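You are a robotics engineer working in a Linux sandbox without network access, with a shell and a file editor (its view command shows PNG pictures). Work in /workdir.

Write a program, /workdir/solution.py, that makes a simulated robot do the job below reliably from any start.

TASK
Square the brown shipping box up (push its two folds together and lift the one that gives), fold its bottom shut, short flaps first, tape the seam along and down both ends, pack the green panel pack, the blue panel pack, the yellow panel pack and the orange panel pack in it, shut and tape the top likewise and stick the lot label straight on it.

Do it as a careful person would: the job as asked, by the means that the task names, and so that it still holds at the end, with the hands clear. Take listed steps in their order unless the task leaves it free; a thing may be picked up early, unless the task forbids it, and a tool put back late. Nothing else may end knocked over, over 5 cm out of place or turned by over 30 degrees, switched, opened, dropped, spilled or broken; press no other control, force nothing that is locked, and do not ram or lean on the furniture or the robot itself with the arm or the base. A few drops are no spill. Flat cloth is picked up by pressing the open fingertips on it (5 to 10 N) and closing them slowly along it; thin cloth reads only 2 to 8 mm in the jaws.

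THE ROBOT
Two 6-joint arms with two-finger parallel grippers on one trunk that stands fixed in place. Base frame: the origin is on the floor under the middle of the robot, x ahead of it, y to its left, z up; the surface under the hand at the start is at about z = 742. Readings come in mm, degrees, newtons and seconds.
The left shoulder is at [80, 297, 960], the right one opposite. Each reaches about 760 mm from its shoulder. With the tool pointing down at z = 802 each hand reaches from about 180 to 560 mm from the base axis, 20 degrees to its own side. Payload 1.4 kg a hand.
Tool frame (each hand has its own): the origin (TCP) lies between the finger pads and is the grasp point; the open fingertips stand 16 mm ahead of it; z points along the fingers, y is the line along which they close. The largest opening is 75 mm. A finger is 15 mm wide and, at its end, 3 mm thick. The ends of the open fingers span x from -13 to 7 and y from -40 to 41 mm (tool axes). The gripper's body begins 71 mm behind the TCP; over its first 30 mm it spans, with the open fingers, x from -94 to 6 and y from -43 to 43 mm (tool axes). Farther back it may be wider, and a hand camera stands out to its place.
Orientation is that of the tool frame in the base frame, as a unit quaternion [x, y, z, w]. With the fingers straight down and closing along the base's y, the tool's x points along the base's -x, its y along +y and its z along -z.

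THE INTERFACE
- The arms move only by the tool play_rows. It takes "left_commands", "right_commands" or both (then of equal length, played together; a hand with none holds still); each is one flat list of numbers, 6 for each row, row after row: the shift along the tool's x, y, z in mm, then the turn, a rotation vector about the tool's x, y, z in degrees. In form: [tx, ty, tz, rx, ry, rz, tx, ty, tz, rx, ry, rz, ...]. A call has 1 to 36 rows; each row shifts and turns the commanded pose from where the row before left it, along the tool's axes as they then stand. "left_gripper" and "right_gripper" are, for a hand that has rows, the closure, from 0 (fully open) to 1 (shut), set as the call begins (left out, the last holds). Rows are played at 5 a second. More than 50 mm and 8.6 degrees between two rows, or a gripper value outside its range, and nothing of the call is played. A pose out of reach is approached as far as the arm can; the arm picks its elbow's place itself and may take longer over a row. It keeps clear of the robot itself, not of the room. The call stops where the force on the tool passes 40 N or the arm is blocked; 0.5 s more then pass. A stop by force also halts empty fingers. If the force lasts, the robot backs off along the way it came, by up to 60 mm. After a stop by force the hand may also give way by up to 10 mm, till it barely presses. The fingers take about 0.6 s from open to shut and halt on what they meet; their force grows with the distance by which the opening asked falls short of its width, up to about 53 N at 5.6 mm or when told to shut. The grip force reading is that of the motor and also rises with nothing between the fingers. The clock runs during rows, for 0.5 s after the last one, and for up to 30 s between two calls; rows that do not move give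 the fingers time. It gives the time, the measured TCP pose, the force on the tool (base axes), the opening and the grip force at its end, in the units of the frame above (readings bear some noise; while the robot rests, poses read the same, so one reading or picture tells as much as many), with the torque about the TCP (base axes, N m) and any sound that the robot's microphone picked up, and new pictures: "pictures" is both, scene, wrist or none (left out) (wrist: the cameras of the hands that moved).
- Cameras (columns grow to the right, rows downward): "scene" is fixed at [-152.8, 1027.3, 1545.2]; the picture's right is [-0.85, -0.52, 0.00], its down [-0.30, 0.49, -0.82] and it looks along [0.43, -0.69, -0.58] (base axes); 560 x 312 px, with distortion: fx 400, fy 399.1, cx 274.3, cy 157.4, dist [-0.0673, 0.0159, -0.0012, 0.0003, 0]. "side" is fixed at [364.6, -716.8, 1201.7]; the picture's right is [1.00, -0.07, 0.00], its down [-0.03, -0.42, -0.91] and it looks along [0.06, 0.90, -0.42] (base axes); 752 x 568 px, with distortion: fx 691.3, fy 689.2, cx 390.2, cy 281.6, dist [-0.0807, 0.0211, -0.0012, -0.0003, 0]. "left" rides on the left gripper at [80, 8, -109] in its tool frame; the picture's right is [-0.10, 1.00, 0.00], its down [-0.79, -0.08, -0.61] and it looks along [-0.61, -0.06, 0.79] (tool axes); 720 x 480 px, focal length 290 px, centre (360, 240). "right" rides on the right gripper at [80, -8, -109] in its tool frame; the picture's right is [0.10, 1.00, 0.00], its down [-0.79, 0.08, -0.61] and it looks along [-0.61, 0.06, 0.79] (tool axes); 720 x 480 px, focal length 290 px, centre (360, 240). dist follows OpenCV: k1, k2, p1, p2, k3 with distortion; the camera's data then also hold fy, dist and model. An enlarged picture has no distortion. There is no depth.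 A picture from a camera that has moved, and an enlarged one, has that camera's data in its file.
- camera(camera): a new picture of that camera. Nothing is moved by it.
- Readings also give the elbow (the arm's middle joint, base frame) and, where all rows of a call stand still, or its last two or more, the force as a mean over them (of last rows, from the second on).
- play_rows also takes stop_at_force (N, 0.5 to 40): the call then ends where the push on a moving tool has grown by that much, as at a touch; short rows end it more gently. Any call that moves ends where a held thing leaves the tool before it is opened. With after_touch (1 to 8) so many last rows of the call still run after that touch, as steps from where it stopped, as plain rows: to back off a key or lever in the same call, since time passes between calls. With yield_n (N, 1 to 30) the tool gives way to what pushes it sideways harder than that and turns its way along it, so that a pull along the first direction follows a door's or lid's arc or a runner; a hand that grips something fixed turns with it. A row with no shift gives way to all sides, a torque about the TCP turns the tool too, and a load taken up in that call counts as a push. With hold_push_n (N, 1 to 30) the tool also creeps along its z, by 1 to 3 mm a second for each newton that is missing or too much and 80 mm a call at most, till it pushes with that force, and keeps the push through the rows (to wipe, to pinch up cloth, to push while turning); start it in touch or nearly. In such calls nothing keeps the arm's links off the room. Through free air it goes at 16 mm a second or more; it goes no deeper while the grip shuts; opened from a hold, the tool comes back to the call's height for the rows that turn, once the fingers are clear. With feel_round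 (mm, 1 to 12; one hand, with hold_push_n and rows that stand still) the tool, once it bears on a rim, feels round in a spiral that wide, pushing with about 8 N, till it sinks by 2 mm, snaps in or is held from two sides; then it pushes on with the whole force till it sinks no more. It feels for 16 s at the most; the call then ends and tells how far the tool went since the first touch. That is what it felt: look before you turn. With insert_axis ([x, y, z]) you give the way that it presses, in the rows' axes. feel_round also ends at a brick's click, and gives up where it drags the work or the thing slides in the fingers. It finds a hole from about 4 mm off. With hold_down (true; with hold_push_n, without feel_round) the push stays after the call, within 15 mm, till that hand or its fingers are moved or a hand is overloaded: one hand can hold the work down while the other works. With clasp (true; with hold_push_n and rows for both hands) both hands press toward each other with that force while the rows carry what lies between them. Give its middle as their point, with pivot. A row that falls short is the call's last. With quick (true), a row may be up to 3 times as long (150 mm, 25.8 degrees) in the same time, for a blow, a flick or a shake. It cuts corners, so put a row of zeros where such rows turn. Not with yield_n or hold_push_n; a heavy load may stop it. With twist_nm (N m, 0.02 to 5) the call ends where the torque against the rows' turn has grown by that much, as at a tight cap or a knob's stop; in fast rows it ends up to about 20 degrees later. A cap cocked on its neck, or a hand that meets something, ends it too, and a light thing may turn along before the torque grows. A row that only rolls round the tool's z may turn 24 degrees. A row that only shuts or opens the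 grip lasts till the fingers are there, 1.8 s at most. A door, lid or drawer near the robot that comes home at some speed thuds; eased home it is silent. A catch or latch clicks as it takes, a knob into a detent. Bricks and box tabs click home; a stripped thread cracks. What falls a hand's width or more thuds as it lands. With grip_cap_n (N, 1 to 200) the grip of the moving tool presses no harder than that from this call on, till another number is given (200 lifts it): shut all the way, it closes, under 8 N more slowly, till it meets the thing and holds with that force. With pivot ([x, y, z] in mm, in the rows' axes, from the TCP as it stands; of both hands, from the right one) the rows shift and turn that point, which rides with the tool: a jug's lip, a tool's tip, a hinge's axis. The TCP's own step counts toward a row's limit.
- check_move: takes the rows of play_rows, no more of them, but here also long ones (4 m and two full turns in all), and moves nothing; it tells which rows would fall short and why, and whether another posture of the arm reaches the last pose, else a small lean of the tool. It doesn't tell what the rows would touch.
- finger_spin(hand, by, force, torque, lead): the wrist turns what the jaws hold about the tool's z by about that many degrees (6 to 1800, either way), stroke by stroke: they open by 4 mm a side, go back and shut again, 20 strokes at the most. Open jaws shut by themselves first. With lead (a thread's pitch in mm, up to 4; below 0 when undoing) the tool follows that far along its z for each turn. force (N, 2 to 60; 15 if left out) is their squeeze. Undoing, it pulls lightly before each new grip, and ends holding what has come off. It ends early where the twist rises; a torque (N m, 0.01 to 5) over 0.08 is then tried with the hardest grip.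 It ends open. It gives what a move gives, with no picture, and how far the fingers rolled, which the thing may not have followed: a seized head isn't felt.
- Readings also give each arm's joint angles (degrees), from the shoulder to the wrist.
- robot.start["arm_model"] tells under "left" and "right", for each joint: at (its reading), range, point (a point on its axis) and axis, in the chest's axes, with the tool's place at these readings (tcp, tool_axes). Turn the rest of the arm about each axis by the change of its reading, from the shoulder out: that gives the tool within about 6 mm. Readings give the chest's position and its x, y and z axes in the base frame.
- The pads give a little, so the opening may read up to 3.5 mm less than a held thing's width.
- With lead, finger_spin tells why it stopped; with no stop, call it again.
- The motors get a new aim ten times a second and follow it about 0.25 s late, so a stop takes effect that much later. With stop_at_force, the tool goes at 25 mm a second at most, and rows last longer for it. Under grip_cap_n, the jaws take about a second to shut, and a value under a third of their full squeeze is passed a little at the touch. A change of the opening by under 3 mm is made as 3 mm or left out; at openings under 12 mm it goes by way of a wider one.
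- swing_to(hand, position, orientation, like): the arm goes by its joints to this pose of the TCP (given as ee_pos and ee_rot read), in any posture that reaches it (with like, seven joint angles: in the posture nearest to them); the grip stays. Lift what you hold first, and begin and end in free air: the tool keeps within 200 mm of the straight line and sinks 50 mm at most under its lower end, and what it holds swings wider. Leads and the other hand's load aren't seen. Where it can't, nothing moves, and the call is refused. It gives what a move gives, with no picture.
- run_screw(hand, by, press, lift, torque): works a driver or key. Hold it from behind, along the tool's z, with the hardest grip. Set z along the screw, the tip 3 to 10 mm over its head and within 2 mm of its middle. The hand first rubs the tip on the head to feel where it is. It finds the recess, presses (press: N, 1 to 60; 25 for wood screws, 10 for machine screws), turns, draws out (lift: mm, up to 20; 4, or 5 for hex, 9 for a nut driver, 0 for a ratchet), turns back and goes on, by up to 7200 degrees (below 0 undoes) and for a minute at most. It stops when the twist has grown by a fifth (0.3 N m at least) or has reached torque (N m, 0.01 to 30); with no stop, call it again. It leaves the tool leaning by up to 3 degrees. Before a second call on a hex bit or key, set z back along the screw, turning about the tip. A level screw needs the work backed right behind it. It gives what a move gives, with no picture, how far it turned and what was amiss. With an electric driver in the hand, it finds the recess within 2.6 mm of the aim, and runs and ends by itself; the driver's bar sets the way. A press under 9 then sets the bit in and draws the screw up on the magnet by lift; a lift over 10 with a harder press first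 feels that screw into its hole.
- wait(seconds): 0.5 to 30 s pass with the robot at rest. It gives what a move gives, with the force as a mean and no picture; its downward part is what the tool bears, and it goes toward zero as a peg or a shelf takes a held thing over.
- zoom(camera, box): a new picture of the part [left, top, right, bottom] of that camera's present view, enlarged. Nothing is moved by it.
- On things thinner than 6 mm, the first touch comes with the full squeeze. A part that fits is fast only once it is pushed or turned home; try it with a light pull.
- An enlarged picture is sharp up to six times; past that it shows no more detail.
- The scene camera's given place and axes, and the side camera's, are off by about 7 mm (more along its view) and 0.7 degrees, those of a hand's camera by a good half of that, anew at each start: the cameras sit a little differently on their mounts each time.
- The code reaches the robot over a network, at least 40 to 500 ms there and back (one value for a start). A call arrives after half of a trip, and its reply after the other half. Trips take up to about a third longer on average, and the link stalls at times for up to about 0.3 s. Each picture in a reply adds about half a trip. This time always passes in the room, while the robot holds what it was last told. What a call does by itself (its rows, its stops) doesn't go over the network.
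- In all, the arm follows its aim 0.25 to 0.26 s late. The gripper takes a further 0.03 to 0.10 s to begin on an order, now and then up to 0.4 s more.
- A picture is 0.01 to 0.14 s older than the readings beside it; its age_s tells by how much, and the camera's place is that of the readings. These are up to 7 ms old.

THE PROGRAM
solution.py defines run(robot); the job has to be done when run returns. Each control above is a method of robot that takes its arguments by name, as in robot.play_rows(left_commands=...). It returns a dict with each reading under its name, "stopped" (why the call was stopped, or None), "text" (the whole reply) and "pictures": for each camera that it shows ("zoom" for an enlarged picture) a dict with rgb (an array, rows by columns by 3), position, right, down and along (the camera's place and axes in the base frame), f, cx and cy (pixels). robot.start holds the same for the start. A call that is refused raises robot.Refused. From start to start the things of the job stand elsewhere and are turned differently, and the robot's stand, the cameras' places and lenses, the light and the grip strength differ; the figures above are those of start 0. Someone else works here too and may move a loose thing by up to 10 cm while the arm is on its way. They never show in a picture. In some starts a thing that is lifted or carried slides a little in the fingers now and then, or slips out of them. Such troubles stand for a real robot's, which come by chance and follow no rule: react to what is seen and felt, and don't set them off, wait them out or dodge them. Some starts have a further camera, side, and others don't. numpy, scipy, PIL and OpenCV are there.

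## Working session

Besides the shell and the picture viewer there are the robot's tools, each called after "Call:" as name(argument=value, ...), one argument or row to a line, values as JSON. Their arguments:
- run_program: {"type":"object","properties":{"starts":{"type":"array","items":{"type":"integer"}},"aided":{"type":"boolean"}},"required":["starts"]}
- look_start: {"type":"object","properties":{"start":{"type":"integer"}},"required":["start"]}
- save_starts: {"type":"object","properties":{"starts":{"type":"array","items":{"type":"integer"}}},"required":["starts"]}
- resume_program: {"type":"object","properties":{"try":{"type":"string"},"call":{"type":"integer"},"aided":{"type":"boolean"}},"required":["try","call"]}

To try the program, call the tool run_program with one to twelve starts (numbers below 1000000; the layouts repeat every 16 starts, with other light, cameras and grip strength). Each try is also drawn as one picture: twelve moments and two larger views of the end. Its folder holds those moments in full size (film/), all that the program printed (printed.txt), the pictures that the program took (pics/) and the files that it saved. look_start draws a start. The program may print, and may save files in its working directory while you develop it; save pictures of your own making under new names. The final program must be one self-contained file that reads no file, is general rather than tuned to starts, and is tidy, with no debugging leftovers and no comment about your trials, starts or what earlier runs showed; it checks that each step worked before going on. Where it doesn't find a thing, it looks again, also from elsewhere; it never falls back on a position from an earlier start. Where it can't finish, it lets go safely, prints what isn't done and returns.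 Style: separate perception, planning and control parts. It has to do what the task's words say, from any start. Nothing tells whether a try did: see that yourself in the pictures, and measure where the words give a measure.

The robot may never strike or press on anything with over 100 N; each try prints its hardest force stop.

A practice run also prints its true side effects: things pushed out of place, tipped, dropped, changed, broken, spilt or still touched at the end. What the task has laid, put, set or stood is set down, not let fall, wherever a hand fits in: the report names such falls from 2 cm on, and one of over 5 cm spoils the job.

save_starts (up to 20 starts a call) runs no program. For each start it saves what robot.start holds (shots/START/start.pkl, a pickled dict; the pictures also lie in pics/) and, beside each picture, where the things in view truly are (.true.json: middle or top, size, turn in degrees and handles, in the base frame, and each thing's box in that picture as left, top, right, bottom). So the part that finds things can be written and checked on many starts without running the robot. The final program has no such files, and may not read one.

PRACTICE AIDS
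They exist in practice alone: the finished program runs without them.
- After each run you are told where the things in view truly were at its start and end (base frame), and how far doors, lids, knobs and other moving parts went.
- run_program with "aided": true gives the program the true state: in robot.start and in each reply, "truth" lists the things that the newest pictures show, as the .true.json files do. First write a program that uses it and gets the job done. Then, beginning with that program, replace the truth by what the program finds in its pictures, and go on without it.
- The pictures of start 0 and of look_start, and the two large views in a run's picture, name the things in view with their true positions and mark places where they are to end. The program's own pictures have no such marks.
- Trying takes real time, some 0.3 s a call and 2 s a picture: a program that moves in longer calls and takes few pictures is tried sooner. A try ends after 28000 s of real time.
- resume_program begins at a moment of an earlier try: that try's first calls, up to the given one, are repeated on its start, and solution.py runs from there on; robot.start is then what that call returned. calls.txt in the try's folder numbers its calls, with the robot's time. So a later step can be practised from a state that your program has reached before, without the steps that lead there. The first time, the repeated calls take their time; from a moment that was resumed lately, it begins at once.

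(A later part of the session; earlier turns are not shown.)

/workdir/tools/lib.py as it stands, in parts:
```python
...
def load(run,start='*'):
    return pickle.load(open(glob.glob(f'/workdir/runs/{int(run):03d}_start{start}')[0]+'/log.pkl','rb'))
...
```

```bash
cd /workdir; cat dev/e33.py; echo ------; cat runs/053_start0/printed.txt; echo -----; cat tools/dry.py; echo ----; cat tools/lib.py; cat tools/last.sh; cat src/40_calibration.py
```

```text
def main(g):
    B=flat_pose((394,1,844),-91); to=flat_pose((410,-50,844),-88)
    slide(g,B,to); B=truebox(g,to); print(B.p,heading(B.R[:,0])); g.state('slid')
    to=flat_pose(B.p,-55); turn_box(g,B,to,skip='pack'); B=truebox(g,to); print(B.p,heading(B.R[:,0])); g.state('turned')
    box=Block(Pose(B.p-EZ*25,B.R),(230,160,160))
    G=flat_pose((325,-542,769),44); held=HELD
    g.travel('left',holdflaps(B,-60,75,0,30).pose,g.blocks('pack')+[box],grip=0)
    g.travel('right',(G@held).moved(EZ*80),g.blocks('pack')+[box],grip=0)
    g.move('right',G@held,step=15); g.settle({'right':G@held}); g.grip('right',1,grip_cap_n=200); g.loads['right']=gun_load(held)
    g.shift('right',EZ*50,step=8); g.shift('right',EZ*130,step=15); g.look('right'); gunrep(g,'lifted',held)
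    tape(g,B,'pack')
------
left (160, -90) 27
right (145, -120) 16
[409.5 -47.  845. ] -90.0
   [264] slid bB90 fB90 lB90 rB90 bT52 fT51 lT87 rT87 bw90 lw90 rw90 [486.0, -47.0, 794.0] -90.0 90
left 15 [-0.3 -4.5 -8.9] [-9.6 -2.3  1.4]
  UNREACH left 13 14 [511.5  51.1 839.7] [17.7 79.9 13.8 83.2 63.  39.2] -0.0
right 18 [ 6.7  2.1 -7.1] [ 6.3 -6.6  4.1]
[406.  -41.5 845. ] -56.0
   [268] turned bB90 fB90 lB90 rB90 bT52 fT51 lT87 rT87 bw90 lw90 rw90 [470.0, 1.0, 794.0] -56.0 90
  STOP 272 stopped in row 6 (right hand): the force on the tool passed its limit at 45 N (the readings are from after the
  STOP 274 stopped in row 2 (right hand): the force on the tool passed its limit at 46 N (the readings are from after the
   [279] lifted gun [388.0, -500.0, 769.0] 58.0 0 [[353.0, -589.0, 769.0]] expected [ 372.9 -501.   929.5] [ 319.4 -579.2  931.6] []
left 17.426844166765555 -40 [-1.6 -8.4 -5.1] [ 1.   5.  -8.6]
   [282] held bB90 fB90 lB90 rB90 bT90 fT90 lT90 rT90 bw90 lw90 rw90 [470.0, 1.0, 794.0] -56.0 90
[284] press roller [ 70.5  27.4 101.8] phi 23.7 F [ 1.2  1.2 -0.2] [-1.4 -0.4 12.5]
[285] up roller [136.9  45.2 152.3] phi 14.7 F [ 0.3 -0.2  0.1] [-1.  -0.4 12.5]
[286] corner roller [104.2  13.9 129.4] phi 17.1 F [ 0.2  0.1 -0.4] [-1.7 -0.5 12.8]
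[287] top roller [ 42.4   3.2 125.2] phi 12.7 F [-0.6 -0.6 -0.7] [-0.4 -0.1 12.7]
   [288]  bB90 fB90 lB90 rB90 bT90 fT90 lT90 rT90 bw90 lw90 rw90 [470.0, 1.0, 794.0] -56.0 90
[293] end roller [-105.    12.5  188. ] phi -28.1 F [-0.5  0.5  0.2] [ 0.  -0.1 13.3]
   [294]  bB90 fB90 lB90 rB90 bT53 fT67 lT88 rT88 bw90 lw90 rw90 [470.0, 1.0, 794.0] -56.0 90
[295] edge roller [-74.   -9.6 158.2] phi -48.2 F [-1.5 -0.2  0.1] [-1.  1. 13.]
[296] down roller [-78.3  -2.8 116.5] phi -48.4 F [-0.1 -0.2  0.5] [-0.9  1.1 14.1]
   [297]  bB90 fB90 lB90 rB90 bT53 fT67 lT88 rT88 bw90 lw90 rw90 [470.0, 1.0, 794.0] -56.0 90
[298] cut roller [-91.6   5.7 113.3] phi -38.4 F [-1.2 -0.5 -0.1] [ 0.3  0.3 13.9]
[299] cut roller [-90.4   8.2 111.9] phi -32.3 F [-1.7  0.7  0.2] [-0.2  0.8 13.4]
[300] cut roller [-90.2  12.1 110.6] phi -26.0 F [-0.9  0.6  0.5] [-0.5  0.8 13.1]
[301] cut roller [-90.5  13.9 111.6] phi -19.8 F [-0.1 -0.3 -0.2] [-0.6  0.2 12.8]
[302] away roller [-164.5   21.5  132.8] phi -24.7 F [ 0.9  0.1 -0.3] [ 0.7  0.5 12.9]
   [308]  bB90 fB90 lB90 rB90 bT53 fT52 lT87 rT87 bw90 lw90 rw90 [470.0, 1.0, 794.0] -56.0 90
-----
#!/usr/bin/env python3
# dry.py [start] : run solution.py against a kinematic mock (no physics)
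import sys,pickle,os,numpy as np
sys.path.insert(0,'/workdir/tools'); from layouts import full
from scipy.spatial.transform import Rotation
N={}; exec(compile(open('/workdir/solution.py').read(),'solution.py','exec'),N)
st=int(sys.argv[1]) if len(sys.argv)>1 else 116
class Mock:
    class Refused(Exception): pass
    def __init__(s):
        s.start=pickle.load(open(f'/workdir/shots/{st}/start.pkl','rb')); R=N.get('RESUME')
        s.pics=s.start['pictures']; s.r=dict(R['read'] if R else s.start); s.t=s.r['time']
        if not R: s.start['truth']=list(full(st).values())
        s.arms={h:N['Arm'](h) for h in N['HANDS']}
        s.p={h:N['Pose'](*R['aim'][h]) if R else N['Pose'](s.r[h+'_ee_pos'],Rotation.from_quat(s.r[h+'_ee_rot']).as_matrix()) for h in N['HANDS']}
    def out(s):
        for h,p in s.p.items():
            q=s.arms[h].inverse(p)[0]
            s.r.update({h+'_ee_pos':list(p.p),h+'_ee_rot':list(Rotation.from_matrix(p.R).as_quat()),h+'_joint angles':list(np.insert(q,2,0))})
        s.r.update(time=round(s.t,1),stopped=None,text='',pictures=dict(s.pics,zoom=s.pics['scene'],side=s.pics['scene'])); s.r.pop('truth',None); return dict(s.r)
    def play_rows(s,**k):
        for h in s.p:
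            rows=np.array(k.get(h+'_commands',[])).reshape(-1,6)
            if len(rows): n=len(rows)
            for r in rows:
                m=3 if k.get('quick') else 1
                assert np.linalg.norm(r[:3])<=50*m and np.linalg.norm(r[3:])<=8.6*m,('row too long',r)
                s.p[h]=s.p[h]@N['Pose'](r[:3],N['from_rotvec'](r[3:]))
            if h+'_gripper' in k: s.r[h+'_width']=75*(1-k[h+'_gripper'])
        s.t+=.2*n+.7; return s.out()
    def __getattr__(s,n): return lambda **k: s.out()
N['calibrate_arms']=lambda arms,views:(np.zeros((0,3)),True)
os.makedirs('/tmp/dry',exist_ok=True); os.chdir('/tmp/dry'); m=Mock(); N['run'](m); print('dry time',round(m.t))
----
# offline helpers: exec the src modules, load logs, build Views
import glob,pickle,sys,os,json
RESUME=None
for _f in sorted(glob.glob('/workdir/src/*.py')): exec(compile(open(_f).read(),_f,'exec'))
exec(open('/workdir/dev/harness.py').read())
from PIL import Image
def load(run,start='*'):
    return pickle.load(open(glob.glob(f'/workdir/runs/{int(run):03d}_start{start}')[0]+'/log.pkl','rb'))
def arms_of(errors):
    arms={h:Arm(h) for h in HANDS}
    for h in HANDS: arms[h].errors=np.array(errors[h],float)
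    return arms
def views_of(log,arms=None):
    """{call: View} for hand pictures and their zooms"""
    arms=arms or arms_of(log[-1]['errors']); out={}; last=None
    for k,e in enumerate(log):
        if 'left_joint angles' in e: last=e
        elif last is None: last=e['read']
        for c,p in (e.get('pictures') or {}).items():
            h=c if c in HANDS else None
            if c=='zoom':
                h=[h for h in HANDS if np.linalg.norm(np.array(p['position'])-last[h+'_ee_pos'])<150]; h=h[0] if h else None
            if h: out[(e.get('n',k),c)]=View(p,arms[h],np.array(last[h+'_joint angles'])[[0,1,3,4,5,6]],last[h+'_width'])
    return out
def ortho(view,frame,xr,yr,res=.5):
    xs=np.arange(*xr,res); ys=np.arange(yr[1],yr[0],-res); X,Y=np.meshgrid(xs,ys)
    px,d=view.project(frame@np.stack([X,Y,0*X],-1)); px[d<5]=-10
    return view.sample(view.rgb,px)
def grid(img,xr,yr,res=.5,step=20):
    img=img.copy()
    for x in range(int(np.ceil(xr[0]/step))*step,int(xr[1]),step):
        c=int((x-xr[0])/res); img[::3,c]=(0,255,255); cv2.putText(img,str(x),(c+1,10),0,.33,(255,255,0))
    for y in range(int(np.ceil(yr[0]/step))*step,int(yr[1]),step):
        r=int((yr[1]-y)/res)-1; img[r,::3]=(0,255,255); cv2.putText(img,str(y),(0,r-1),0,.33,(255,255,0))
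    return img
def sheet(imgs,cols,out='/workdir/view/m.png',w=None):
    if w: imgs=[cv2.resize(i,(w,int(i.shape[0]*w/i.shape[1])),interpolation=cv2.INTER_AREA) for i in imgs]
    imgs=[np.dstack([i]*3) if i.ndim==2 else i for i in imgs]
    H=max(i.shape[0] for i in imgs); W=max(i.shape[1] for i in imgs); rows=-(-len(imgs)//cols)
    M=np.zeros((H*rows,W*cols,3),np.uint8)
    for k,i in enumerate(imgs): M[H*(k//cols):H*(k//cols)+i.shape[0],W*(k%cols):W*(k%cols)+i.shape[1]]=i
    Image.fromarray(M).save(out)
def triangulate(pairs):
    A=np.zeros((3,3)); b=np.zeros(3)
    for v,px in pairs:
        d=v.rays(px); P=np.eye(3)-np.outer(d,d); A+=P; b+=P@v.pose.p
    p=np.linalg.solve(A,b); return p,[round(float(np.linalg.norm(v.project(p)[0]-px)),1) for v,px in pairs]
#!/bin/bash
# last.sh pattern cols width [first] [count] : montage of the newest run's pictures
d=${RUN:-$(ls -d /workdir/runs/*/ | tail -1)}
python3 /workdir/tools/montage.py /workdir/view/m.png $2 $3 $(ls $d/pics/*.png | grep -v '/000_' | grep -E "$1" | tail -n +${4:-1} | head -${5:-24})
# ======================================================================================
# Perception: calibrating the arms from their own pictures
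# ======================================================================================

CALIBRATION_POSTURES = [[-24, 32, 86, 80, 64, 7], [18, 1, 120, 24, 81, -17], [-8, 27, 93, 83, 33, -80],
                        [-1, 23, 91, 74, 48, -100], [33, 2, 81, 84, 105, -105], [20, 4, 149, -50, 70, -72],
                        [48, -8, 136, 19, 137, 35], [-8, 4, 146, -31, 32, 90], [16, -2, 77, 51, 75, 94],
                        [-13, 28, 103, 62, 34, 67]]
ERROR_SPREAD = np.r_[[.5] * 3, [3] * 3, 15, 8, 6, [2.5] * 3, [.3] * 3]
VIEW_SLACK = np.r_[[.6] * 3, [.1] * 3]
FINGERTIP_MARKS = np.array([[6.2, -39.2, 15.5], [6.2, 39.2, 15.5]])
TIP_SPREAD = .8


def find_features(view):
    grey = cv2.cvtColor(view.rgb, cv2.COLOR_RGB2GRAY)
    keys, codes = cv2.SIFT_create(1500, contrastThreshold=.015).detectAndCompute(grey, view.clear() * 255)
    if codes is None:
        return np.zeros((0, 2)), np.zeros((0, 128), np.float32)
    return np.array([k.pt for k in keys]) - .25, np.sqrt(codes / codes.sum(1, keepdims=True))


def match_features(a, b, found_a, found_b, gate, ratio):
    """Index pairs of features that look alike and lie within `gate` radians of their epipolar planes."""
    normals = np.cross(b.pose.p - a.pose.p, a.rays(found_a[0]))
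    normals /= np.linalg.norm(normals, axis=1, keepdims=True)
    likeness = found_a[1] @ found_b[1].T
    likeness[np.abs(normals @ b.rays(found_b[0]).T) > gate] = 0
    best = likeness.argmax(1)
    two = np.sqrt(np.maximum(2 - 2 * np.partition(likeness, -2, axis=1)[:, -2:], 0))
    first = np.nonzero((two[:, 1] < np.minimum(ratio * two[:, 0], .55)) & (likeness.argmax(0)[best] == np.arange(len(best))))[0]
    second = best[first]
    if len(first) < 12:
        return []
    kept = cv2.findEssentialMat((found_a[0][first] - a.centre) / a.f, (found_b[0][second] - b.centre) / b.f,
                                np.eye(3), cv2.RANSAC, .999, 1.2 / a.f)[1]
    if kept is None or kept.sum() < 12:
        return []
    return list(zip(first[kept[:, 0] > 0], second[kept[:, 0] > 0]))


def build_tracks(views, found, gate, ratio):
    """Scene points, and their sightings as (view index, point index, pixel) arrays."""
    parent = {}

    def root(node):
        while parent.setdefault(node, node) != node:
            node = parent[node]
        return node

    for i, j in itertools.combinations(range(len(views)), 2):
        if min(len(found[i][0]), len(found[j][0])) > 12:
            for m, n in match_features(views[i], views[j], found[i], found[j], gate, ratio):
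                parent[root((i, m))] = root((j, n))
    groups = {}
    for node in list(parent):
        groups.setdefault(root(node), []).append(node)
    points, sightings = [], []
    for group in groups.values():
        if len(group) < 3 or len({i for i, _ in group}) < .8 * len(group):
            continue
        rays = np.array([views[i].rays(found[i][0][m]) for i, m in group])
        origins = np.array([views[i].pose.p for i, _ in group])
        across = np.eye(3) - rays[:, :, None] * rays[:, None, :]
        if np.linalg.eigvalsh(across.sum(0))[0] < .006 * len(group):
            continue
        point = np.linalg.solve(across.sum(0), np.einsum('nij,nj->i', across, origins))
        if ((point - origins) * rays).sum(1).min() > 80:
            sightings += [(i, len(points), *found[i][0][m]) for i, m in group]
            points.append(point)
    if len(points) < 40:
        raise Failure('the hand cameras see too little to calibrate the arms')
    sightings = np.array(sightings)
    return np.array(points), sightings[:, 0].astype(int), sightings[:, 1].astype(int), sightings[:, 2:]


def find_fingertips(views):
    """Pixels of the two open fingertips: they alone stay dark in all of one camera's views."""
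    bright = np.percentile([v.rgb[170:270, 250:470].max(2) for v in views], 85, axis=0).astype(np.float32)
    bright = cv2.resize(bright, None, fx=4, fy=4)
    dark = bright < (np.percentile(bright, 5) + np.median(bright)) / 2
    labels = cv2.connectedComponents(cv2.morphologyEx(dark.astype(np.uint8), cv2.MORPH_OPEN, np.ones((5, 5))))[1]
    tips = []
    for column in (274, 456):
        label = labels[-20, (column - 250) * 4]
        rows, columns = np.nonzero(labels == label)
        top = rows < rows.min() + 12
        if label == 0 or not 8 < top.sum() / 16 < 30:
            return None
        tips.append([250 + (columns[top].mean() + .5) / 4 - .5, 170 + rows.min() / 4 - .5])
    return np.array(tips)


def error_sensitivity(arm, q, camera=True):
    """How the camera (or the tool) shifts and turns with each of the arm's errors."""
    tool, points, directions = arm.chain(q + arm.bend(q))
    at = (tool @ arm.mount()).p if camera else tool.p
    J = np.zeros((6, 15))
    J[:3, :6], J[3:, :6] = np.radians(np.cross(directions, at - points)).T, directions.T
    J[:3, 6:9] = np.eye(3)
    if camera:
        J[:3, 9:12] = J[3:, 12:15] = tool.R
    return J


def arm_evidence(arm, view, tips):
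    """Weighted residuals and Jacobian of what is known about one arm's errors apart from the scene."""
    residuals, rows = [arm.errors / ERROR_SPREAD], [np.diag(1 / ERROR_SPREAD)]
    usual = Pose((380, 150 * arm.side, 800), DOWN)
    q = arm.inverse(usual)[0]
    residuals.append(((arm.correction(q) @ usual).p - usual.p) / 5)
    rows.append(error_sensitivity(arm, q, camera=False)[:3] / 5)
    if tips is not None:
        mount = arm.mount()
        for mark, pixel in zip(FINGERTIP_MARKS, tips):
            x, y, z = mount.inv() @ mark
            slope = view.f / z * np.array([[1, 0, -x / z], [0, 1, -y / z]]) @ mount.R.T
            residuals.append((view.centre + view.f * vec(x, y) / z - pixel) / TIP_SPREAD)
            rows.append(np.hstack([np.zeros((2, 9)), -slope, np.radians(slope @ skew(mark - mount.p))]) / TIP_SPREAD)
    return np.concatenate(residuals), np.vstack(rows)


def adjust_bundle(arms, views, tips, tracks, scales):
    """Fits the arms' errors and the scene points to the sightings; returns the points and pixel errors."""
    points, view_of, point_of, pixels = tracks
    size, slack = 30 + 6 * len(views), np.zeros((len(views), 6))
    for scale in scales:
        link = np.zeros((6 * len(views), size))
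        for i, view in enumerate(views):
            view.place()
            view.pose = Pose(view.pose.p + slack[i, :3], from_rotvec(slack[i, 3:]) @ view.pose.R)
            start = 15 * HANDS.index(view.arm.hand)
            link[6 * i:6 * i + 6, start:start + 15] = error_sensitivity(view.arm, view.q)
        link[:, 30:] = np.eye(6 * len(views))
        R = np.array([v.pose.R for v in views])[view_of]
        d = points[point_of] - np.array([v.pose.p for v in views])[view_of]
        local = np.einsum('nji,nj->ni', R, d)
        depth = np.maximum(local[:, 2:], 20)
        miss = views[0].centre + views[0].f * local[:, :2] / depth - pixels
        error = np.linalg.norm(miss, axis=1)
        weight = 2 / np.sqrt(1 + (error / scale) ** 2)
        by_point = np.concatenate([np.tile(np.eye(2), (len(d), 1, 1)), -(local[:, :2] / depth)[:, :, None]], 2)
        by_point = (views[0].f * weight / depth[:, 0])[:, None, None] * by_point @ R.transpose(0, 2, 1)
        by_view = np.concatenate([-by_point, np.radians(by_point @ skew(d))], 2)
        miss = (miss * weight[:, None])[:, :, None]
        Hp, gp = np.tile(1e-4 * np.eye(3), (len(points), 1, 1)), np.zeros((len(points), 3, 1))
        Hv, gv = np.zeros((len(views), 6, 6)), np.zeros((len(views), 6, 1))
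        mixed = np.zeros((len(points), len(views), 6, 3))
        for total, index, left, right in ((Hp, point_of, by_point, by_point), (gp, point_of, by_point, miss),
                                          (Hv, view_of, by_view, by_view), (gv, view_of, by_view, miss),
                                          (mixed, (point_of, view_of), by_view, by_point)):
            np.add.at(total, index, left.transpose(0, 2, 1) @ right)
        mixed = mixed.reshape(len(points), -1, 3)
        Hp_inverse = np.linalg.inv(Hp)
        reduced = mixed @ Hp_inverse
        H = -np.tensordot(reduced, mixed, ([0, 2], [0, 2]))
        for i in range(len(views)):
            H[6 * i:6 * i + 6, 6 * i:6 * i + 6] += Hv[i]
        H, g = link.T @ H @ link, link.T @ (gv.ravel() - (reduced @ gp).sum(0).ravel())
        firmness = np.tile(VIEW_SLACK ** -2, len(views))
        H[30:, 30:] += np.diag(firmness)
        g[30:] += firmness * slack.ravel()
        for k, hand in enumerate(HANDS):
            residual, J = arm_evidence(arms[hand], views[0], tips[hand])
            H[15 * k:15 * k + 15, 15 * k:15 * k + 15] += J.T @ J
            g[15 * k:15 * k + 15] += J.T @ residual
        step = -np.linalg.solve(H, g)
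        points = points - (Hp_inverse @ (gp + mixed.transpose(0, 2, 1) @ (link @ step)[:, None]))[:, :, 0]
        for k, hand in enumerate(HANDS):
            arms[hand].errors += step[15 * k:15 * k + 15]
        slack += step[30:].reshape(-1, 6)
    return points, error


def calibrate_arms(arms, views):
    """Finds both arms' errors from pictures of the still scene; returns its points and whether the fit is sound."""
    found = [find_features(v) for v in views]
    tips = {h: find_fingertips([v for v in views if v.arm.hand == h]) for h in HANDS}
    adjust_bundle(arms, views, tips, build_tracks(views, found, .25, .75), (30, 20, 10, 5, 3, 2, 1.5, 1, 1))
    tracks = build_tracks(views, found, .012, .85)
    points, error = adjust_bundle(arms, views, tips, tracks, (3, 2, 1, .7, .5, .5, .5, .5))
    good = error < 1.5
    per_view = np.bincount(tracks[1], good, len(views))
    for view in views:
        view.place()
    sound = all(sum(n > 25 for n, v in zip(per_view, views) if v.arm.hand == h) >= 7 for h in HANDS)
    return points[np.bincount(tracks[2], good) >= 3], sound
```

```bash
cd /workdir; for f in e5 e6 e10 e16 e21 e22 e28 e29 e30 e31 e32; do echo "## $f"; cat dev/$f.py; done
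```

```text
## e5
def main(g):
    g.known(); B=g.flat(); O=B.p; u,v=B.R[:,0],B.R[:,1]
    Rl=turn(u,12)@lean(u,45,-v)
    R=lambda t: lean(-u,t,-v)
    g.jump(left=tip(O-u*125+EZ*100,Rl),right=tip(O+u*272+EZ*120,R(25)),grips={'left':1,'right':1})
    g.follow({'left':[tip(O-u*125+EZ*25,Rl)],'right':[tip(O+u*272+EZ*25,R(25))]})
    g.move('left',tip(O-u*125-EZ*15,Rl),step=5,stop_at_force=4)
    g.move('right',tip(O+u*272-EZ*15,R(25)),step=5,stop_at_force=4)
    print('tip z',[(g.tool(h)@(0,0,16))[2] for h in HANDS])
    g.follow({'left':[tip(O-u*110+EZ*0,Rl)],'right':[tip(O+u*245+EZ*5,R(25))]},step=4); g.show('pinch')
    H=O+u*110+EZ*3
    def arc(a,r=135,s=0): return tip(H+u*s+r*(u*cosd(a)+EZ*sind(a)),R(25+min(a,90)/6))
    g.move('right',*[arc(x) for x in np.arange(2.5,80.1,2.5)]); g.cam(); g.show(80); g.state()
    S=100
    g.follow({'left':[tip(O+u*(S-110)+EZ*3,Rl)],'right':[arc(80,135,S)]},step=8); g.cam(); g.show('shift'); g.state()
    g.move('right',*[arc(x,135,S) for x in np.arange(82.5,105.1,2.5)],arc(105,125,S)); g.cam(); g.state()
    g.shift('left',-u*25+EZ*10,step=6); g.jump(left=Pose((330,330,900),turn(u,12)@DOWN))
    g.move('right',*[arc(x,125,S) for x in np.arange(108,147.1,3)]); g.cam(); g.show(147); g.state()
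    g.move('right',*[arc(x,140,S) for x in np.arange(144,100,-4)]); g.cam(); g.show('back'); g.state()
    g.shift('right',u*50+EZ*30); g.cam(); g.state('free')
    B=g.flat(); u,v=B.R[:,0],B.R[:,1]; C=B.p+EZ*77
    g.jump(left=clasp('left',C+EZ*40,v,125,half=150),right=clasp('right',C+EZ*40,v,125,half=150),grips={'left':0,'right':0})
    g.follow(both(lambda h:[clasp(h,C,v,125,half=125)])); g.cam(); g.state()
    g.follow(both(lambda h:[clasp(h,C,v,125,half=98)]),step=4); g.cam(); g.show('clasp'); g.state()
    C2=vec(400,0,905)
    g.follow(both(lambda h:[clasp(h,C+EZ*25,v,125,half=98),clasp(h,C2,EX,135,half=98)]),step=12); g.cam(); g.show('lift'); g.state()
    g.follow(both(lambda h:[clasp(h,C2,EX,p,half=98) for p in range(140,216,5)]),step=12); g.cam(); g.show('roll'); g.state()
    g.follow(both(lambda h:[clasp(h,C2-EZ*39,EX,215,half=98)]),step=6); g.cam(); g.show('down'); g.state()
    g.follow(both(lambda h:[clasp(h,C2-EZ*39,EX,215,half=135)]),step=6); g.cam(); g.cam('scene'); g.show('free'); g.state()
## e6
def main(g):
    B=g.flat(); O=B.p; u,v=B.R[:,0],B.R[:,1]
    R=lean(-u,40,-v); H=O+u*110+EZ*3
    def arc(a,r): return tip(H+r*(u*cosd(a)+EZ*sind(a)),R)
    g.shift('right',-EZ*15+u*8,step=4); g.cam(); g.show('more'); g.state()
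    g.robot.wait(seconds=4); g.cam(); g.state()
    g.move('right',arc(135,150),*[arc(x,165) for x in np.arange(130,104,-5)],arc(100,185),step=8); g.cam(); g.show('back'); g.state()
    g.shift('right',u*60+EZ*20); g.cam(); g.state('free')
    B=g.flat(); u,v=B.R[:,0],B.R[:,1]; C=B.p+EZ*77
    tube=Block(flat_pose(C,heading(u)),(245,255,158))
    for h in HANDS: g.travel(h,clasp(h,C+EZ*10,v,128,half=150),g.blocks()+[tube],grip=0)
    g.follow(both(lambda h:[clasp(h,C,v,128,half=125)])); g.cam(); g.state()
    g.follow(both(lambda h:[clasp(h,C,v,128,half=98)]),step=4); g.cam(); g.show('clasp'); g.state()
    C2=vec(380,0,905)
    g.follow(both(lambda h:[clasp(h,C+EZ*25,v,128,half=98),clasp(h,C2,EX,138,half=98)]),step=12); g.cam(); g.show('lift'); g.state()
    g.follow(both(lambda h:[clasp(h,C2,EX,p,half=98) for p in range(143,219,5)]),step=12); g.cam(); g.show('roll'); g.state()
    g.follow(both(lambda h:[clasp(h,C2-EZ*39,EX,218,half=98)]),step=6); g.cam(); g.show('down'); g.state()
    g.follow(both(lambda h:[clasp(h,C2-EZ*39,EX,218,half=112),clasp(h,C2-EZ*39,EX,205,half=135)]),step=6); g.cam(); g.cam('scene'); g.show('free'); g.state()
## e10
def main(g):
    calibrate(g)
    g.cam('scene'); B=g.flat(); O=B.p; u,v=B.R[:,0],B.R[:,1]
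    Rl=turn(u,12)@lean(u,45,-v)
    R=lambda t: lean(-u,t,-v)
    g.travel('left',tip(O-u*125+EZ*100,Rl),g.blocks(),grip=1); g.travel('right',tip(O+u*272+EZ*120,R(25)),g.blocks(),grip=1)
    g.follow({'left':[tip(O-u*125+EZ*25,Rl)],'right':[tip(O+u*272+EZ*25,R(25))]})
    g.move('left',tip(O-u*125-EZ*15,Rl),step=5,stop_at_force=4)
    g.move('right',tip(O+u*272-EZ*15,R(25)),step=5,stop_at_force=4)
    z={h:(g.tool(h)@(0,0,16))[2]-742 for h in HANDS}; print('tip z',z)
    for h in HANDS: g.arms[h].errors[8]-=np.clip(z[h],-4,3)
    g.follow({'left':[tip(O-u*110+EZ*0,Rl)],'right':[tip(O+u*245+EZ*1,R(25))]},step=4); g.show('pinch')
    H=O+u*110+EZ*3
    def arc(a,r=135,s=0): return tip(H+u*s+r*(u*cosd(a)+EZ*sind(a)),R(25+min(a,90)/6))
    g.move('right',*[arc(x) for x in np.arange(2.5,80.1,2.5)]); g.cam('scene'); g.state()
    S=100
    g.follow({'left':[tip(O+u*(S-110)+EZ*3,Rl)],'right':[arc(80,135,S)]},step=8)
    g.move('right',*[arc(x,135,S) for x in np.arange(82.5,105.1,2.5)],arc(105,122,S))
    g.shift('left',-u*25+EZ*10,step=6); g.jump(left=Pose((330,330,920),turn(u,12)@DOWN))
    g.move('right',*[arc(x,120,S) for x in np.arange(108,150.1,3)]); g.cam('scene'); g.state()
    g.move('right',arc(135,150,S),*[arc(x,165,S) for x in np.arange(130,104,-5)],arc(100,185,S),step=8)
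    g.shift('right',u*60+EZ*20); g.cam('scene'); g.state('free')
    cl=lambda h,C,f,p,half: clasp(h,C,f,p,38,half,-1)
    B=g.flat(); u,v=B.R[:,0],B.R[:,1]; C=B.p+EZ*80
    tube=Block(flat_pose(C,heading(u)),(245,255,158))
    for h in HANDS: g.travel(h,cl(h,C+EZ*20,v,140,140),g.blocks()+[tube],grip=0)
    go=lambda d,half,**k: g.follow(both(lambda h:[cl(h,C+d,v,140,half)]),**k)
    go(0*v,125,step=8); go(0*v,95,step=4,rest=3); g.show('clasp')
    go(EZ*30,95,step=4); g.cam('scene'); g.state('lift'); g.show()
    go(0*v,95,step=4); go(0*v,130,step=6)
## e16
def main(g):
    B=g.flat(); u,v=B.R[:,0],B.R[:,1]; C=B.p+EZ*77
    tube=Block(flat_pose(C,heading(u)),(245,255,158))
    for h in HANDS: g.travel(h,cl(h,C+EZ*30,v,140,140,0,35).pose,g.blocks()+[tube],grip=0)
    C=C+EZ*18
    g.follow(both(lambda h:[cl(h,C,v,140,x,F,35) for x,F in((125,0),(113,0),(113,3))]),step=5)
    C=vec(C[0],0,C[2]); v=level(0)
    g.follow(both(lambda h:[cl(h,C,v,140,113,3,35)]),step=6,spin=2); g.cam(); g.state('aligned')
    g.follow(both(lambda h:[cl(h,C,v,140,118,0,35),cl(h,C,v,112,118,0,14),cl(h,C,v,112,113,0,14),cl(h,C,v,112,113,6,14)]),step=6,spin=4,rest=2); g.cam(); g.state('clasped'); g.show()
    def at(th,lift,half=113,F=6):
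        c=vec(C[0]+(400-C[0])*th/90,0,742+125.5*sind(th)+78*cosd(th)+lift)+17*(EZ*cosd(th)+v*sind(th))
        return both(lambda h:cl(h,c,v,112+th,half,F,14))
    path=[at(0,15)]+[at(t,15) for t in range(5,91,5)]
    g.follow(both(lambda h:[p[h] for p in path[:10]]),step=12); g.cam(); g.state('45'); g.show()
    g.follow(both(lambda h:[p[h] for p in path[10:]]),step=12); g.cam(); g.state('90'); g.show()
    g.follow(both(lambda h:[at(90,0)[h]]),step=4); g.cam(); g.state('down'); g.show()
    g.follow(both(lambda h:[at(90,0,113,0)[h],at(90,0,135,0)[h]]),step=6); g.cam(); g.state('free')
    print(g.T['box'],g.T.get('box inside'))
## e21
def main(g):
    B=truebox(g); u,v=B.R[:,0],B.R[:,1]; print(B.p,heading(u))
    g.follow(both(lambda h:[cl(h,B.p-EZ*30,v,185,150,0,20),shortflap(B,h,-30,55)]),both(lambda h:1))
    a0=-10
    for top in (130,145,160):
        g.follow(both(lambda h:[shortflap(B,h,a,F=np.clip((a-a0-10)/5,0,4.5)) for a in list(range(a0,top,10))+[top]]),step=10,rest=2); g.cam(); g.state(f'at {top}'); g.show()
        a0=45
        g.follow(both(lambda h:[shortflap(B,h,a) for a in range(top-10,a0,-10)]+[shortflap(B,h,a0,60),shortflap(B,h,0,110)]),step=14); g.cam(); g.state('back')
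        B=truebox(g)
        g.follow(both(lambda h:[longflap(B,h,-15,100,s=70),longflap(B,h,-15,58)]))
        g.follow(both(lambda h:[longflap(B,h,a,F=np.clip(a/3,0,5)) for a in range(-5,26,5)]),step=8,rest=2); g.cam(); g.state('long 25'); g.show()
        if g.T['box front bottom flap']['now']>18: break
        g.follow(both(lambda h:[longflap(B,h,-15,58),longflap(B,h,-15,100,s=70),shortflap(B,h,0,110),shortflap(B,h,a0,60)]))
    else: return
    g.follow(both(lambda h:[longflap(B,h,a,F=5) for a in range(30,91,10)]),step=8,rest=2); g.cam(); g.state('long 90'); g.show()
    g.follow(both(lambda h:[longflap(B,h,a,F=max(0,a-48)/9) for a in range(80,29,-10)]+[longflap(B,h,30,110,s=40)]),step=10); g.cam(); g.state('released')
## e22
def main(g):
    B=truebox(g); u,v=B.R[:,0],B.R[:,1]; print(B.p,heading(u))
    for top in (150,154,158,162):
        g.follow(both(lambda h:[longflap(B,h,-15,100,s=70),longflap(B,h,-15,58)]))
        g.follow(both(lambda h:[longflap(B,h,a,F=np.clip(a/2,0,7)) for a in range(-5,41,5)]),step=8,rest=2); g.cam(); g.state('long 40'); g.show()
        if g.T['box front bottom flap']['now']>33: break
        g.follow(both(lambda h:[longflap(B,h,-15,58),longflap(B,h,-15,100,s=70),shortflap(B,h,0,110),shortflap(B,h,55,60)]))
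        B=truebox(g)
        g.follow(both(lambda h:[shortflap(B,h,a,F=np.clip((a-65)/8,0,4.5)) for a in list(range(60,top,10))+[top]]),step=12,rest=2); g.cam(); g.state(f'at {top}')
        g.follow(both(lambda h:[shortflap(B,h,a) for a in range(top-10,55,-10)]+[shortflap(B,h,55,60),shortflap(B,h,0,110)]),step=14); g.cam(); g.state('back')
        B=truebox(g)
    else: return
    g.follow(both(lambda h:[longflap(B,h,a,F=7) for a in range(50,91,10)]),step=8,rest=2); g.cam(); g.state('long 90'); g.show()
    g.follow(both(lambda h:[longflap(B,h,a,F=max(0,a-48)/7) for a in range(80,29,-10)]+[longflap(B,h,30,100,s=70)]),step=10); g.cam(); g.state('released')
## e28
def main(g):
    B=truebox(g); v=B.R[:,1]; shut=Block(Pose(B.p-EZ*88,B.R),(226,156,176)); C=B.p-EZ*82
    go=lambda path,**k:g.follow(both(lambda h:[p[h] for p in path]),**k)
    def at(t,z,half=113,F=6):
        k=t/180; f=level(heading(v)*(1-k)); return both(lambda h:pin(h,vec(C[0]+(400-C[0])*k,C[1]*(1-k),z),f,128+52*k,118+t*.96,half,F,15))
    for h in HANDS: g.travel(h,at(0,C[2],140,0)[h].pose,g.blocks()+[shut],grip=1)
    go([at(0,C[2],120,0),at(0,C[2],113,0),at(0,C[2])],step=6,rest=2); g.cam(); g.state('clasped'); g.show()
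    go([at(0,C[2]+20)]+[at(t,min(C[2]+20+t,880)) for t in range(0,61,6)],step=8); g.cam(); g.state('60'); g.show()
    go([at(t,880) for t in range(66,121,6)],step=12); g.cam(); g.state('120'); g.show()
    go([at(t,min(880,845+180-t)) for t in range(126,181,6)],step=12); g.cam(); g.state('180'); g.show()
    go([at(180,742+82-3)],step=4); g.cam(); g.state('down'); g.show()
    go([at(180,821,113,0),at(180,821,135,0)],step=6); g.cam(); g.state('free'); print(g.T['box left wall']['centre'],g.T['box right wall']['centre'])
## e29
def main(g):
    B=flat_pose((399,0,844),-90.5); u,v=B.R[:,0],B.R[:,1]; box=Block(Pose(B.p-EZ*12,B.R),(230,160,180))
    for h in HANDS: g.travel(h,Pose((300,400*SIDE[h],960),DOWN),g.blocks()+[box],grip=0)
    for name,h,(a,b,z) in(('green','left',(0,30,0)),('blue','left',(0,-30,0)),('yellow','right',(-12,30,40)),('orange','right',(-12,-30,40))):
        t=g.T[name+' panel pack']; P=flat_pose(t['centre'],t['yaw'])
        G=max((Pose((*P.p[:2],776),axes(-EZ,s*P.R[:,0])) for s in(1,-1)),key=lambda G:rate(g,h,[Step(G)],g.blocks(name)+[box],opening=66))
        g.travel(h,G.moved(EZ*60),g.blocks()+[box],grip=.1); g.move(h,G,step=12); g.settle({h:G}); g.grip(h,1,5,grip_cap_n=12); g.show('grip',[h]); print(g.reading[h+'_grasp_force'])
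        g.loads[h]=pack_load(); g.shift(h,EZ*70,step=15); g.look(h)
        n=SIDE[h]*u; at=lambda z,l=0:Pose((*(B@(a,b,0))[:2],z),lean(n+v*.6,l,-n))
        g.travel(h,at(970,20),g.blocks(name)+[box])
        Z=742+8+36+z
        g.move(h,at(860,4),step=12); g.settle({h:at(860,4)}); g.cam(); g.show('in',[h])
        g.move(h,at(Z+8),step=8); g.cam(); g.show('low',[h]);  g.move(h,at(Z-2),step=4); g.show('down',[h]); g.look(h)
        g.loads[h]=None; g.grip(h,1-54/75); g.show('open',[h]); g.move(h,at(860,4),at(970,20),step=15); g.look(h); g.state(); print(g.T[name+' panel pack'])
        if name in('blue','orange'): g.travel(h,Pose((300,400*SIDE[h],960),DOWN),g.blocks()+[box])
## e30
def main(g):
    B=flat_pose((394,1,844),-91); u,v=B.R[:,0],B.R[:,1]; box=Block(Pose(B.p-EZ*12,B.R),(230,160,180))
    for h in HANDS[::-1]: g.travel(h,shortflap(B,h,-30,60).pose,g.blocks('pack')+[box],grip=1)
    V={'left':28,'right':0}; S=lambda h,a,r=45,F=0,ln=None:shortflap(B,h,a,r,F,ln,V[h])
    g.follow(both(lambda h:[S(h,a,F=np.clip(a/5,0,4.5)) for a in range(-10,91,10)]),step=10); g.cam(); g.state('90')
    g.move('left',S('left',96,40,5,19),S('left',96,40,14,19),step=8); g.cam(); g.state('held'); g.show()
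    g.move('right',*[S('right',a,F=4.5) for a in range(100,161,10)],step=10,rest=2); g.cam(); g.state('160'); g.show()
    g.move('right',*[S('right',a) for a in range(150,55,-10)],S('right',55,60),S('right',0,110),step=14); g.cam(); g.state('back')
    L=lambda h,a,r=58,F=0,s=35:longflap(B,h,a,r,F,s)
    g.move('right',L('right',-15,100,s=70),L('right',-15))
    g.move('right',*[L('right',a,F=np.clip(a/2,0,7)) for a in range(-5,41,5)],step=8,rest=2); g.cam(); g.state('near 40'); g.show()
    g.move('right',*[L('right',a,F=7) for a in range(50,91,10)],step=8,rest=2); g.cam(); g.state('near 90'); g.show()
    g.move('left',S('left',90,40,0,19),S('left',60,80,0,30),S('left',10,120),step=12)
    H=lambda F:Step(tip(B@(70,-25,2),lean(-u,19,u),(5,0,16)),-EZ*F,(5,0,16))
    g.move('right',H(8),H(16),step=8); g.cam(); g.state('hold'); g.show()
    g.move('left',L('left',-15,100,s=70),L('left',-15))
    g.move('left',*[L('left',a,F=np.clip(a/2,0,7)) for a in range(-5,91,5)],step=10,rest=2); g.cam(); g.state('far 90'); g.show()
    g.move('right',H(8),L('right',90,F=7),step=8)
    g.follow(both(lambda h:[L(h,a,F=max(0,a-48)/7) for a in range(80,29,-10)]+[L(h,30,100,s=70)]),step=10); g.cam(); g.state('released')
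## e31
def main(g):
    B=flat_pose((394,1,844),-91); u,v=B.R[:,0],B.R[:,1]
    V={'left':28,'right':0}; S=lambda h,a,r=45,F=0,ln=None:shortflap(B,h,a,r,F,ln,V[h])
    g.move('left',S('left',96,40,0,25),S('left',96,60,0,30),S('left',96,60,19,30),step=8); g.cam(); g.state('held'); g.show()
    L=lambda h,a,r=58,F=0,s=12:longflap(B,h,a,r,F,s)
    g.move('right',L('right',-15,100,s=70),L('right',-15))
    g.move('right',*[L('right',a,F=np.clip(a/2,0,8.5)) for a in range(-5,41,5)],step=8,rest=2); g.cam(); g.state('near 40'); g.show()
    g.move('right',*[L('right',a,F=8.5) for a in range(50,91,10)],L('right',90,50,19),step=8,rest=2); g.cam(); g.state('near 90'); g.show()
    g.move('left',S('left',90,60,0,30),S('left',60,80,0,30),S('left',10,120),step=12)
    g.move('left',L('left',-15,100,s=70),L('left',-15))
    g.move('left',*[L('left',a,F=np.clip(a/2,0,8.5)) for a in range(-5,41,5)],step=10,rest=2); g.cam(); g.state('far 40'); g.show()
    g.move('left',*[L('left',a,F=8.5) for a in range(50,91,10)],step=10,rest=2); g.cam(); g.state('far 90'); g.show()
    g.move('right',L('right',90,F=7),step=8)
    g.follow(both(lambda h:[L(h,a,F=max(0,a-48)/7) for a in range(80,29,-10)]+[L(h,30,100,s=70)]),step=10); g.cam(); g.state('released')
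## e32
def main(g):
    B=flat_pose((394,1,844),-91); u,v=B.R[:,0],B.R[:,1]
    V={'left':28,'right':0}; S=lambda h,a,r=45,F=0,ln=None:shortflap(B,h,a,r,F,ln,V[h])
    L=lambda h,a,r=58,F=0,s=12:longflap(B,h,a,r,F,s)
    g.move('right',L('right',90,28,19),step=8)
    g.move('left',S('left',90,60,0,30),S('left',60,80,0,30),S('left',10,120),step=12)
    g.move('left',L('left',-15,100,s=70),L('left',-15))
    g.move('left',*[L('left',a,55,F=np.clip(a/2,0,7.5)) for a in range(-5,41,5)],step=10,rest=2); g.cam(); g.state('far 40'); g.show()
    g.move('left',*[L('left',a,55,F=7.5) for a in range(50,91,10)],step=10,rest=2); g.cam(); g.state('far 90'); g.show()
    g.move('right',L('right',90,F=7),step=8)
    g.follow(both(lambda h:[L(h,a,F=max(0,a-48)/7) for a in range(80,29,-10)]+[L(h,30,100,s=70)]),step=10); g.cam(); g.state('released')
    B=truebox(g,B); turn_box(g,B,-42); B=truebox(g,flat_pose(B.p,-40)); print(B.p,heading(B.R[:,0])); g.state('turned')
    box=Block(Pose(B.p-EZ*25,B.R),(230,160,160))
    G=flat_pose((325,-542,769),44); held=HELD
    g.travel('left',holdflaps(B,-60,75,0,30).pose,g.blocks('pack')+[box],grip=0)
    g.travel('right',(G@held).moved(EZ*80),g.blocks('pack')+[box],grip=0)
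    g.move('right',G@held,step=15); g.settle({'right':G@held}); g.grip('right',1,grip_cap_n=200); g.loads['right']=gun_load(held)
    g.shift('right',EZ*50,step=8); g.shift('right',EZ*130,step=15); g.look('right'); gunrep(g,'lifted',held)
```

View /workdir/start0/pics/000_side.png

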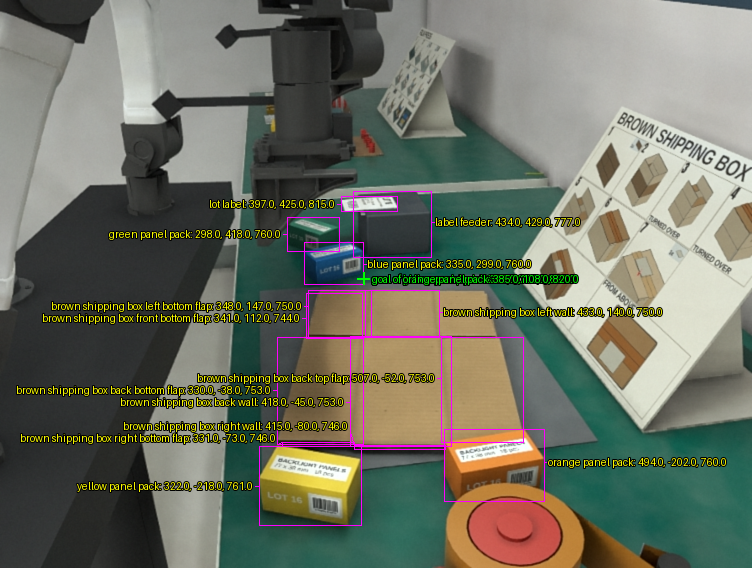

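```bash
cd /workdir; cat > /tmp/a.py <<'E'
exec(open('/workdir/tools/lib.py').read())
for r in (48,49,50,51,52,53):
    log=load(r)
    prev=None
    for e in log:
        t=e['truth'].get('red tape gun')
        if t and (t['centre'],t['yaw'])!=prev:
            prev=(t['centre'],t['yaw']); print(r,e['n'],t['centre'],t['yaw'],t['tilt'],t['handles'])
log=load(53)
for e in log:
    if 269<=e['n']<=276: print(e['n'],e['what'],e.get('right_ee_pos'),e.get('right_force'),e.get('right_width'),e.get('stopped'),e['aim']['right'][0])
print([e for e in log if e['n']==272][0]['text'])
E
python3 /tmp/a.py; ls runs/053_start0 runs/053_start0/film
```

```text
48 137 [380.0, -464.0, 769.0] 44.0 0 [[325.0, -542.0, 769.0]]
49 152 [380.0, -464.0, 769.0] 44.0 0 [[325.0, -542.0, 769.0]]
50 233 [380.0, -464.0, 769.0] 44.0 0 [[325.0, -542.0, 769.0]]
51 243 [380.0, -464.0, 769.0] 44.0 0 [[325.0, -542.0, 769.0]]
52 250 [380.0, -464.0, 769.0] 44.0 0 [[325.0, -542.0, 769.0]]
52 272 [380.0, -464.0, 769.0] 45.0 0 [[326.0, -542.0, 769.0]]
52 273 [380.0, -465.0, 817.0] 44.0 1 [[325.0, -543.0, 818.0]]
52 274 [380.0, -466.0, 948.0] 44.0 1 [[325.0, -544.0, 949.0]]
53 260 [380.0, -464.0, 769.0] 44.0 0 [[325.0, -542.0, 769.0]]
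53 270 [386.0, -505.0, 769.0] 53.0 0 [[344.0, -590.0, 769.0]]
53 273 [385.0, -504.0, 770.0] 53.0 4 [[342.0, -589.0, 772.0]]
53 274 [386.0, -499.0, 771.0] 56.0 6 [[348.0, -587.0, 773.0]]
53 275 [385.0, -499.0, 772.0] 56.0 8 [[347.0, -586.0, 774.0]]
53 276 [389.0, -500.0, 769.0] 58.0 0 [[353.0, -588.0, 769.0]]
53 277 [388.0, -500.0, 769.0] 58.0 0 [[353.0, -589.0, 769.0]]
269 play_rows [343.4, -159.0, 804.9] [-0.4, 1.1, 0.1] 0.0 None [ 354.1 -176.   843. ]
270 play_rows [408.9, -509.5, 835.3] [-0.9, 1.1, -0.2] 74.8 None [ 409.5 -519.3  933.5]
271 play_rows [388.5, -508.9, 814.7] [2.4, 3.4, 15.2] 74.7 None [ 359.4 -522.3  855. ]
272 play_rows [389.9, -505.8, 817.8] [0.2, -0.9, 1.3] 74.8 stopped in row 6 (right hand): the force on the tool passed its limit at 45 N (the readings are from after the stop); the commanded pose is now the measured one [ 359.4 -522.3  815.1]
273 play_rows [383.4, -510.6, 813.6] [-0.2, 2.9, 26.1] 75.0 None [ 329.4 -541.7  772.7]
274 play_rows [382.8, -503.3, 814.9] [-0.4, 0.4, 4.5] 74.9 stopped in row 2 (right hand): the force on the tool passed its limit at 46 N (the readings are from after the stop); the commanded pose is now the measured one [ 329.4 -541.7  772.7]
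275 play_rows [382.5, -502.6, 810.5] [-2.2, 0.5, 27.3] 75.1 None [ 305.8 -566.6  732. ]
276 play_rows [381.2, -508.0, 812.2] [-6.2, 2.9, 28.9] 0.0 None [ 305.8 -566.6  732. ]
time: 565.1
left_ee_pos: [370.5, 29.7, 933.9]
left_ee_rot: [0.418, 0.879, -0.128, 0.189]
left_force: [-0.2, -0.4, 0.1]
left_moment: [0.03, 0.01, 0.01]
left_width: 74.8
left_grasp_force: 0.0
left_joint angles: [38.4, 17.9, 0.0, 95.4, 41.8, 80.8, -10.4]
left_elbow: [138.8, 237.1, 1211.0]
right_ee_pos: [389.9, -505.8, 817.8]
right_ee_rot: [0.929, 0.363, 0.048, -0.046]
right_force: [0.2, -0.9, 1.3]
right_moment: [0.05, 0.01, 0.01]
right_width: 74.8
right_grasp_force: 0.0
right_joint angles: [-41.5, 34.5, 0.0, 99.2, 48.4, 82.7, 95.7]
right_elbow: [187.0, -411.9, 1177.0]
right joints allow a turn about the tool's z of: [20.0, -220.0]
chest position: [-0.1, -0.1, 959.9]
chest axes: [[1.0, 0.0, 0.0], [0.0, 1.0, 0.0], [0.0, 0.0, 1.0]]
stops so far: 1, the hardest at 45 N
stopped in row 6 (right hand): the force on the tool passed its limit at 45 N (the readings are from after the stop); the commanded pose is now the measured one
runs/053_start0:
calls.txt
film
film.png
log.pkl
pics
printed.txt
solution.py

runs/053_start0/film:
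00_496s.png
01_525s.png
02_525s.png
03_554s.png
04_554s.png
05_585s.png
06_585s.png
07_621s.png
08_621s.png
09_650s.png
10_650s.png
11_650s.png
```

```bash
cd /workdir; cat > /tmp/a.py <<'E'
exec(open('/workdir/tools/lib.py').read())
log=load(53)
for e in log:
    if 260<=e['n']<=271 and 'right_ee_pos' in e: print(e['n'],e['what'],'R',e.get('right_ee_pos'),e['aim']['right'][0],'L',e.get('left_ee_pos'),e['aim']['left'][0],e.get('right_joint angles'), e['text'].split('chest axes')[1].split('\n',1)[1:] )
E
python3 /tmp/a.py; tail -60 runs/053_start0/calls.txt | head -30
```

```text
249 496.0 s play_rows
250 496.2 s camera
251 497.7 s play_rows
252 502.4 s play_rows
253 504.2 s play_rows
254 508.5 s play_rows
255 508.6 s camera
256 511.7 s play_rows
257 511.8 s camera
258 515.0 s play_rows
259 520.2 s play_rows
260 520.4 s camera
261 525.4 s play_rows
262 530.1 s play_rows
263 534.4 s play_rows
264 534.5 s camera
265 538.2 s play_rows
266 544.6 s play_rows
267 549.3 s play_rows
268 549.4 s camera
269 553.8 s play_rows
270 561.9 s play_rows
271 563.4 s play_rows
272 565.1 s play_rows
273 566.1 s play_rows
274 567.4 s play_rows
275 568.4 s play_rows
276 570.1 s play_rows
277 572.4 s play_rows
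278 574.9 s play_rowsTraceback (most recent call last):
  File "/tmp/a.py", line 4, in <module>
    if 260<=e['n']<=271 and 'right_ee_pos' in e: print(e['n'],e['what'],'R',e.get('right_ee_pos'),e['aim']['right'][0],'L',e.get('left_ee_pos'),e['aim']['left'][0],e.get('right_joint angles'), e['text'].split('chest axes')[1].split('\n',1)[1:] )
                                                                                                                                                                                                 ~~~~~~~~~~~~~~~~~~~~~~~~~~~~~^^^
IndexError: list index out of range
```

```bash
cd /workdir; cat > /tmp/a.py <<'E'
exec(open('/workdir/tools/lib.py').read())
log=load(53)
for e in log:
    if 260<=e['n']<=271 and 'right_ee_pos' in e: print(e['n'],e['what'],'R',e.get('right_ee_pos'),e['aim']['right'][0],'L',e.get('left_ee_pos'),e['aim']['left'][0],e.get('right_joint angles'), e.get('text','').split('chest axes')[-1].split('\n',1)[1:] )
E
python3 /tmp/a.py
```

```text
260 start R [351.9, -74.4, 955.6] [357.  -74.8 958.3] L [428.6, 87.1, 943.8] [427.8  89.1 947.6] [22.0, 2.1, 0.0, 118.2, 29.2, 42.3, -52.0] []
261 play_rows R [351.9, -74.4, 955.6] [357.  -74.8 958.3] L [403.1, 158.2, 830.6] [404.1 158.4 830.6] [22.0, 2.1, 0.0, 118.2, 29.2, 42.3, -52.0] []
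262 play_rows R [376.7, -154.5, 831.2] [ 379.  -153.6  829.3] L [403.6, 158.4, 830.5] [404.1 158.4 830.6] [-3.2, 36.6, 0.0, 132.0, -22.9, 11.7, 2.3] []
263 play_rows R [403.2, -205.6, 828.6] [ 407.2 -205.2  825.5] L [409.6, 107.4, 819.3] [411.4 108.7 823.9] [-11.0, 47.9, 0.0, 103.6, 45.1, 10.0, -49.0] []
265 play_rows R [403.2, -205.5, 828.7] [ 407.2 -205.2  825.5] L [512.2, 50.9, 841.5] [511.5  51.1 839.7] [-11.0, 47.9, 0.0, 103.6, 45.1, 10.0, -49.0] []
266 play_rows R [276.8, -109.7, 830.9] [ 283.2 -127.7  838.6] L [511.9, 49.9, 842.7] [511.5  51.1 839.7] [55.9, -4.1, 0.0, 158.5, -7.3, 100.4, -79.3] []
267 play_rows R [343.5, -159.1, 805.0] [ 354.1 -176.   843. ] L [455.2, 94.1, 842.0] [456.8  95.1 841.4] [34.2, 7.4, 0.0, 158.8, -21.2, 89.7, -98.4] []
269 play_rows R [343.4, -159.0, 804.9] [ 354.1 -176.   843. ] L [371.0, 29.2, 935.9] [370.2  28.7 931.3] [34.2, 7.4, 0.0, 158.8, -21.2, 89.7, -98.4] []
270 play_rows R [408.9, -509.5, 835.3] [ 409.5 -519.3  933.5] L [370.0, 29.3, 933.8] [370.2  28.7 931.3] [-36.9, 30.7, 0.0, 99.3, 43.5, 90.8, 85.6] []
271 play_rows R [388.5, -508.9, 814.7] [ 359.4 -522.3  855. ] L [370.1, 29.4, 933.9] [370.2  28.7 931.3] [-40.3, 36.2, 0.0, 96.2, 51.9, 86.7, 97.9] []
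```

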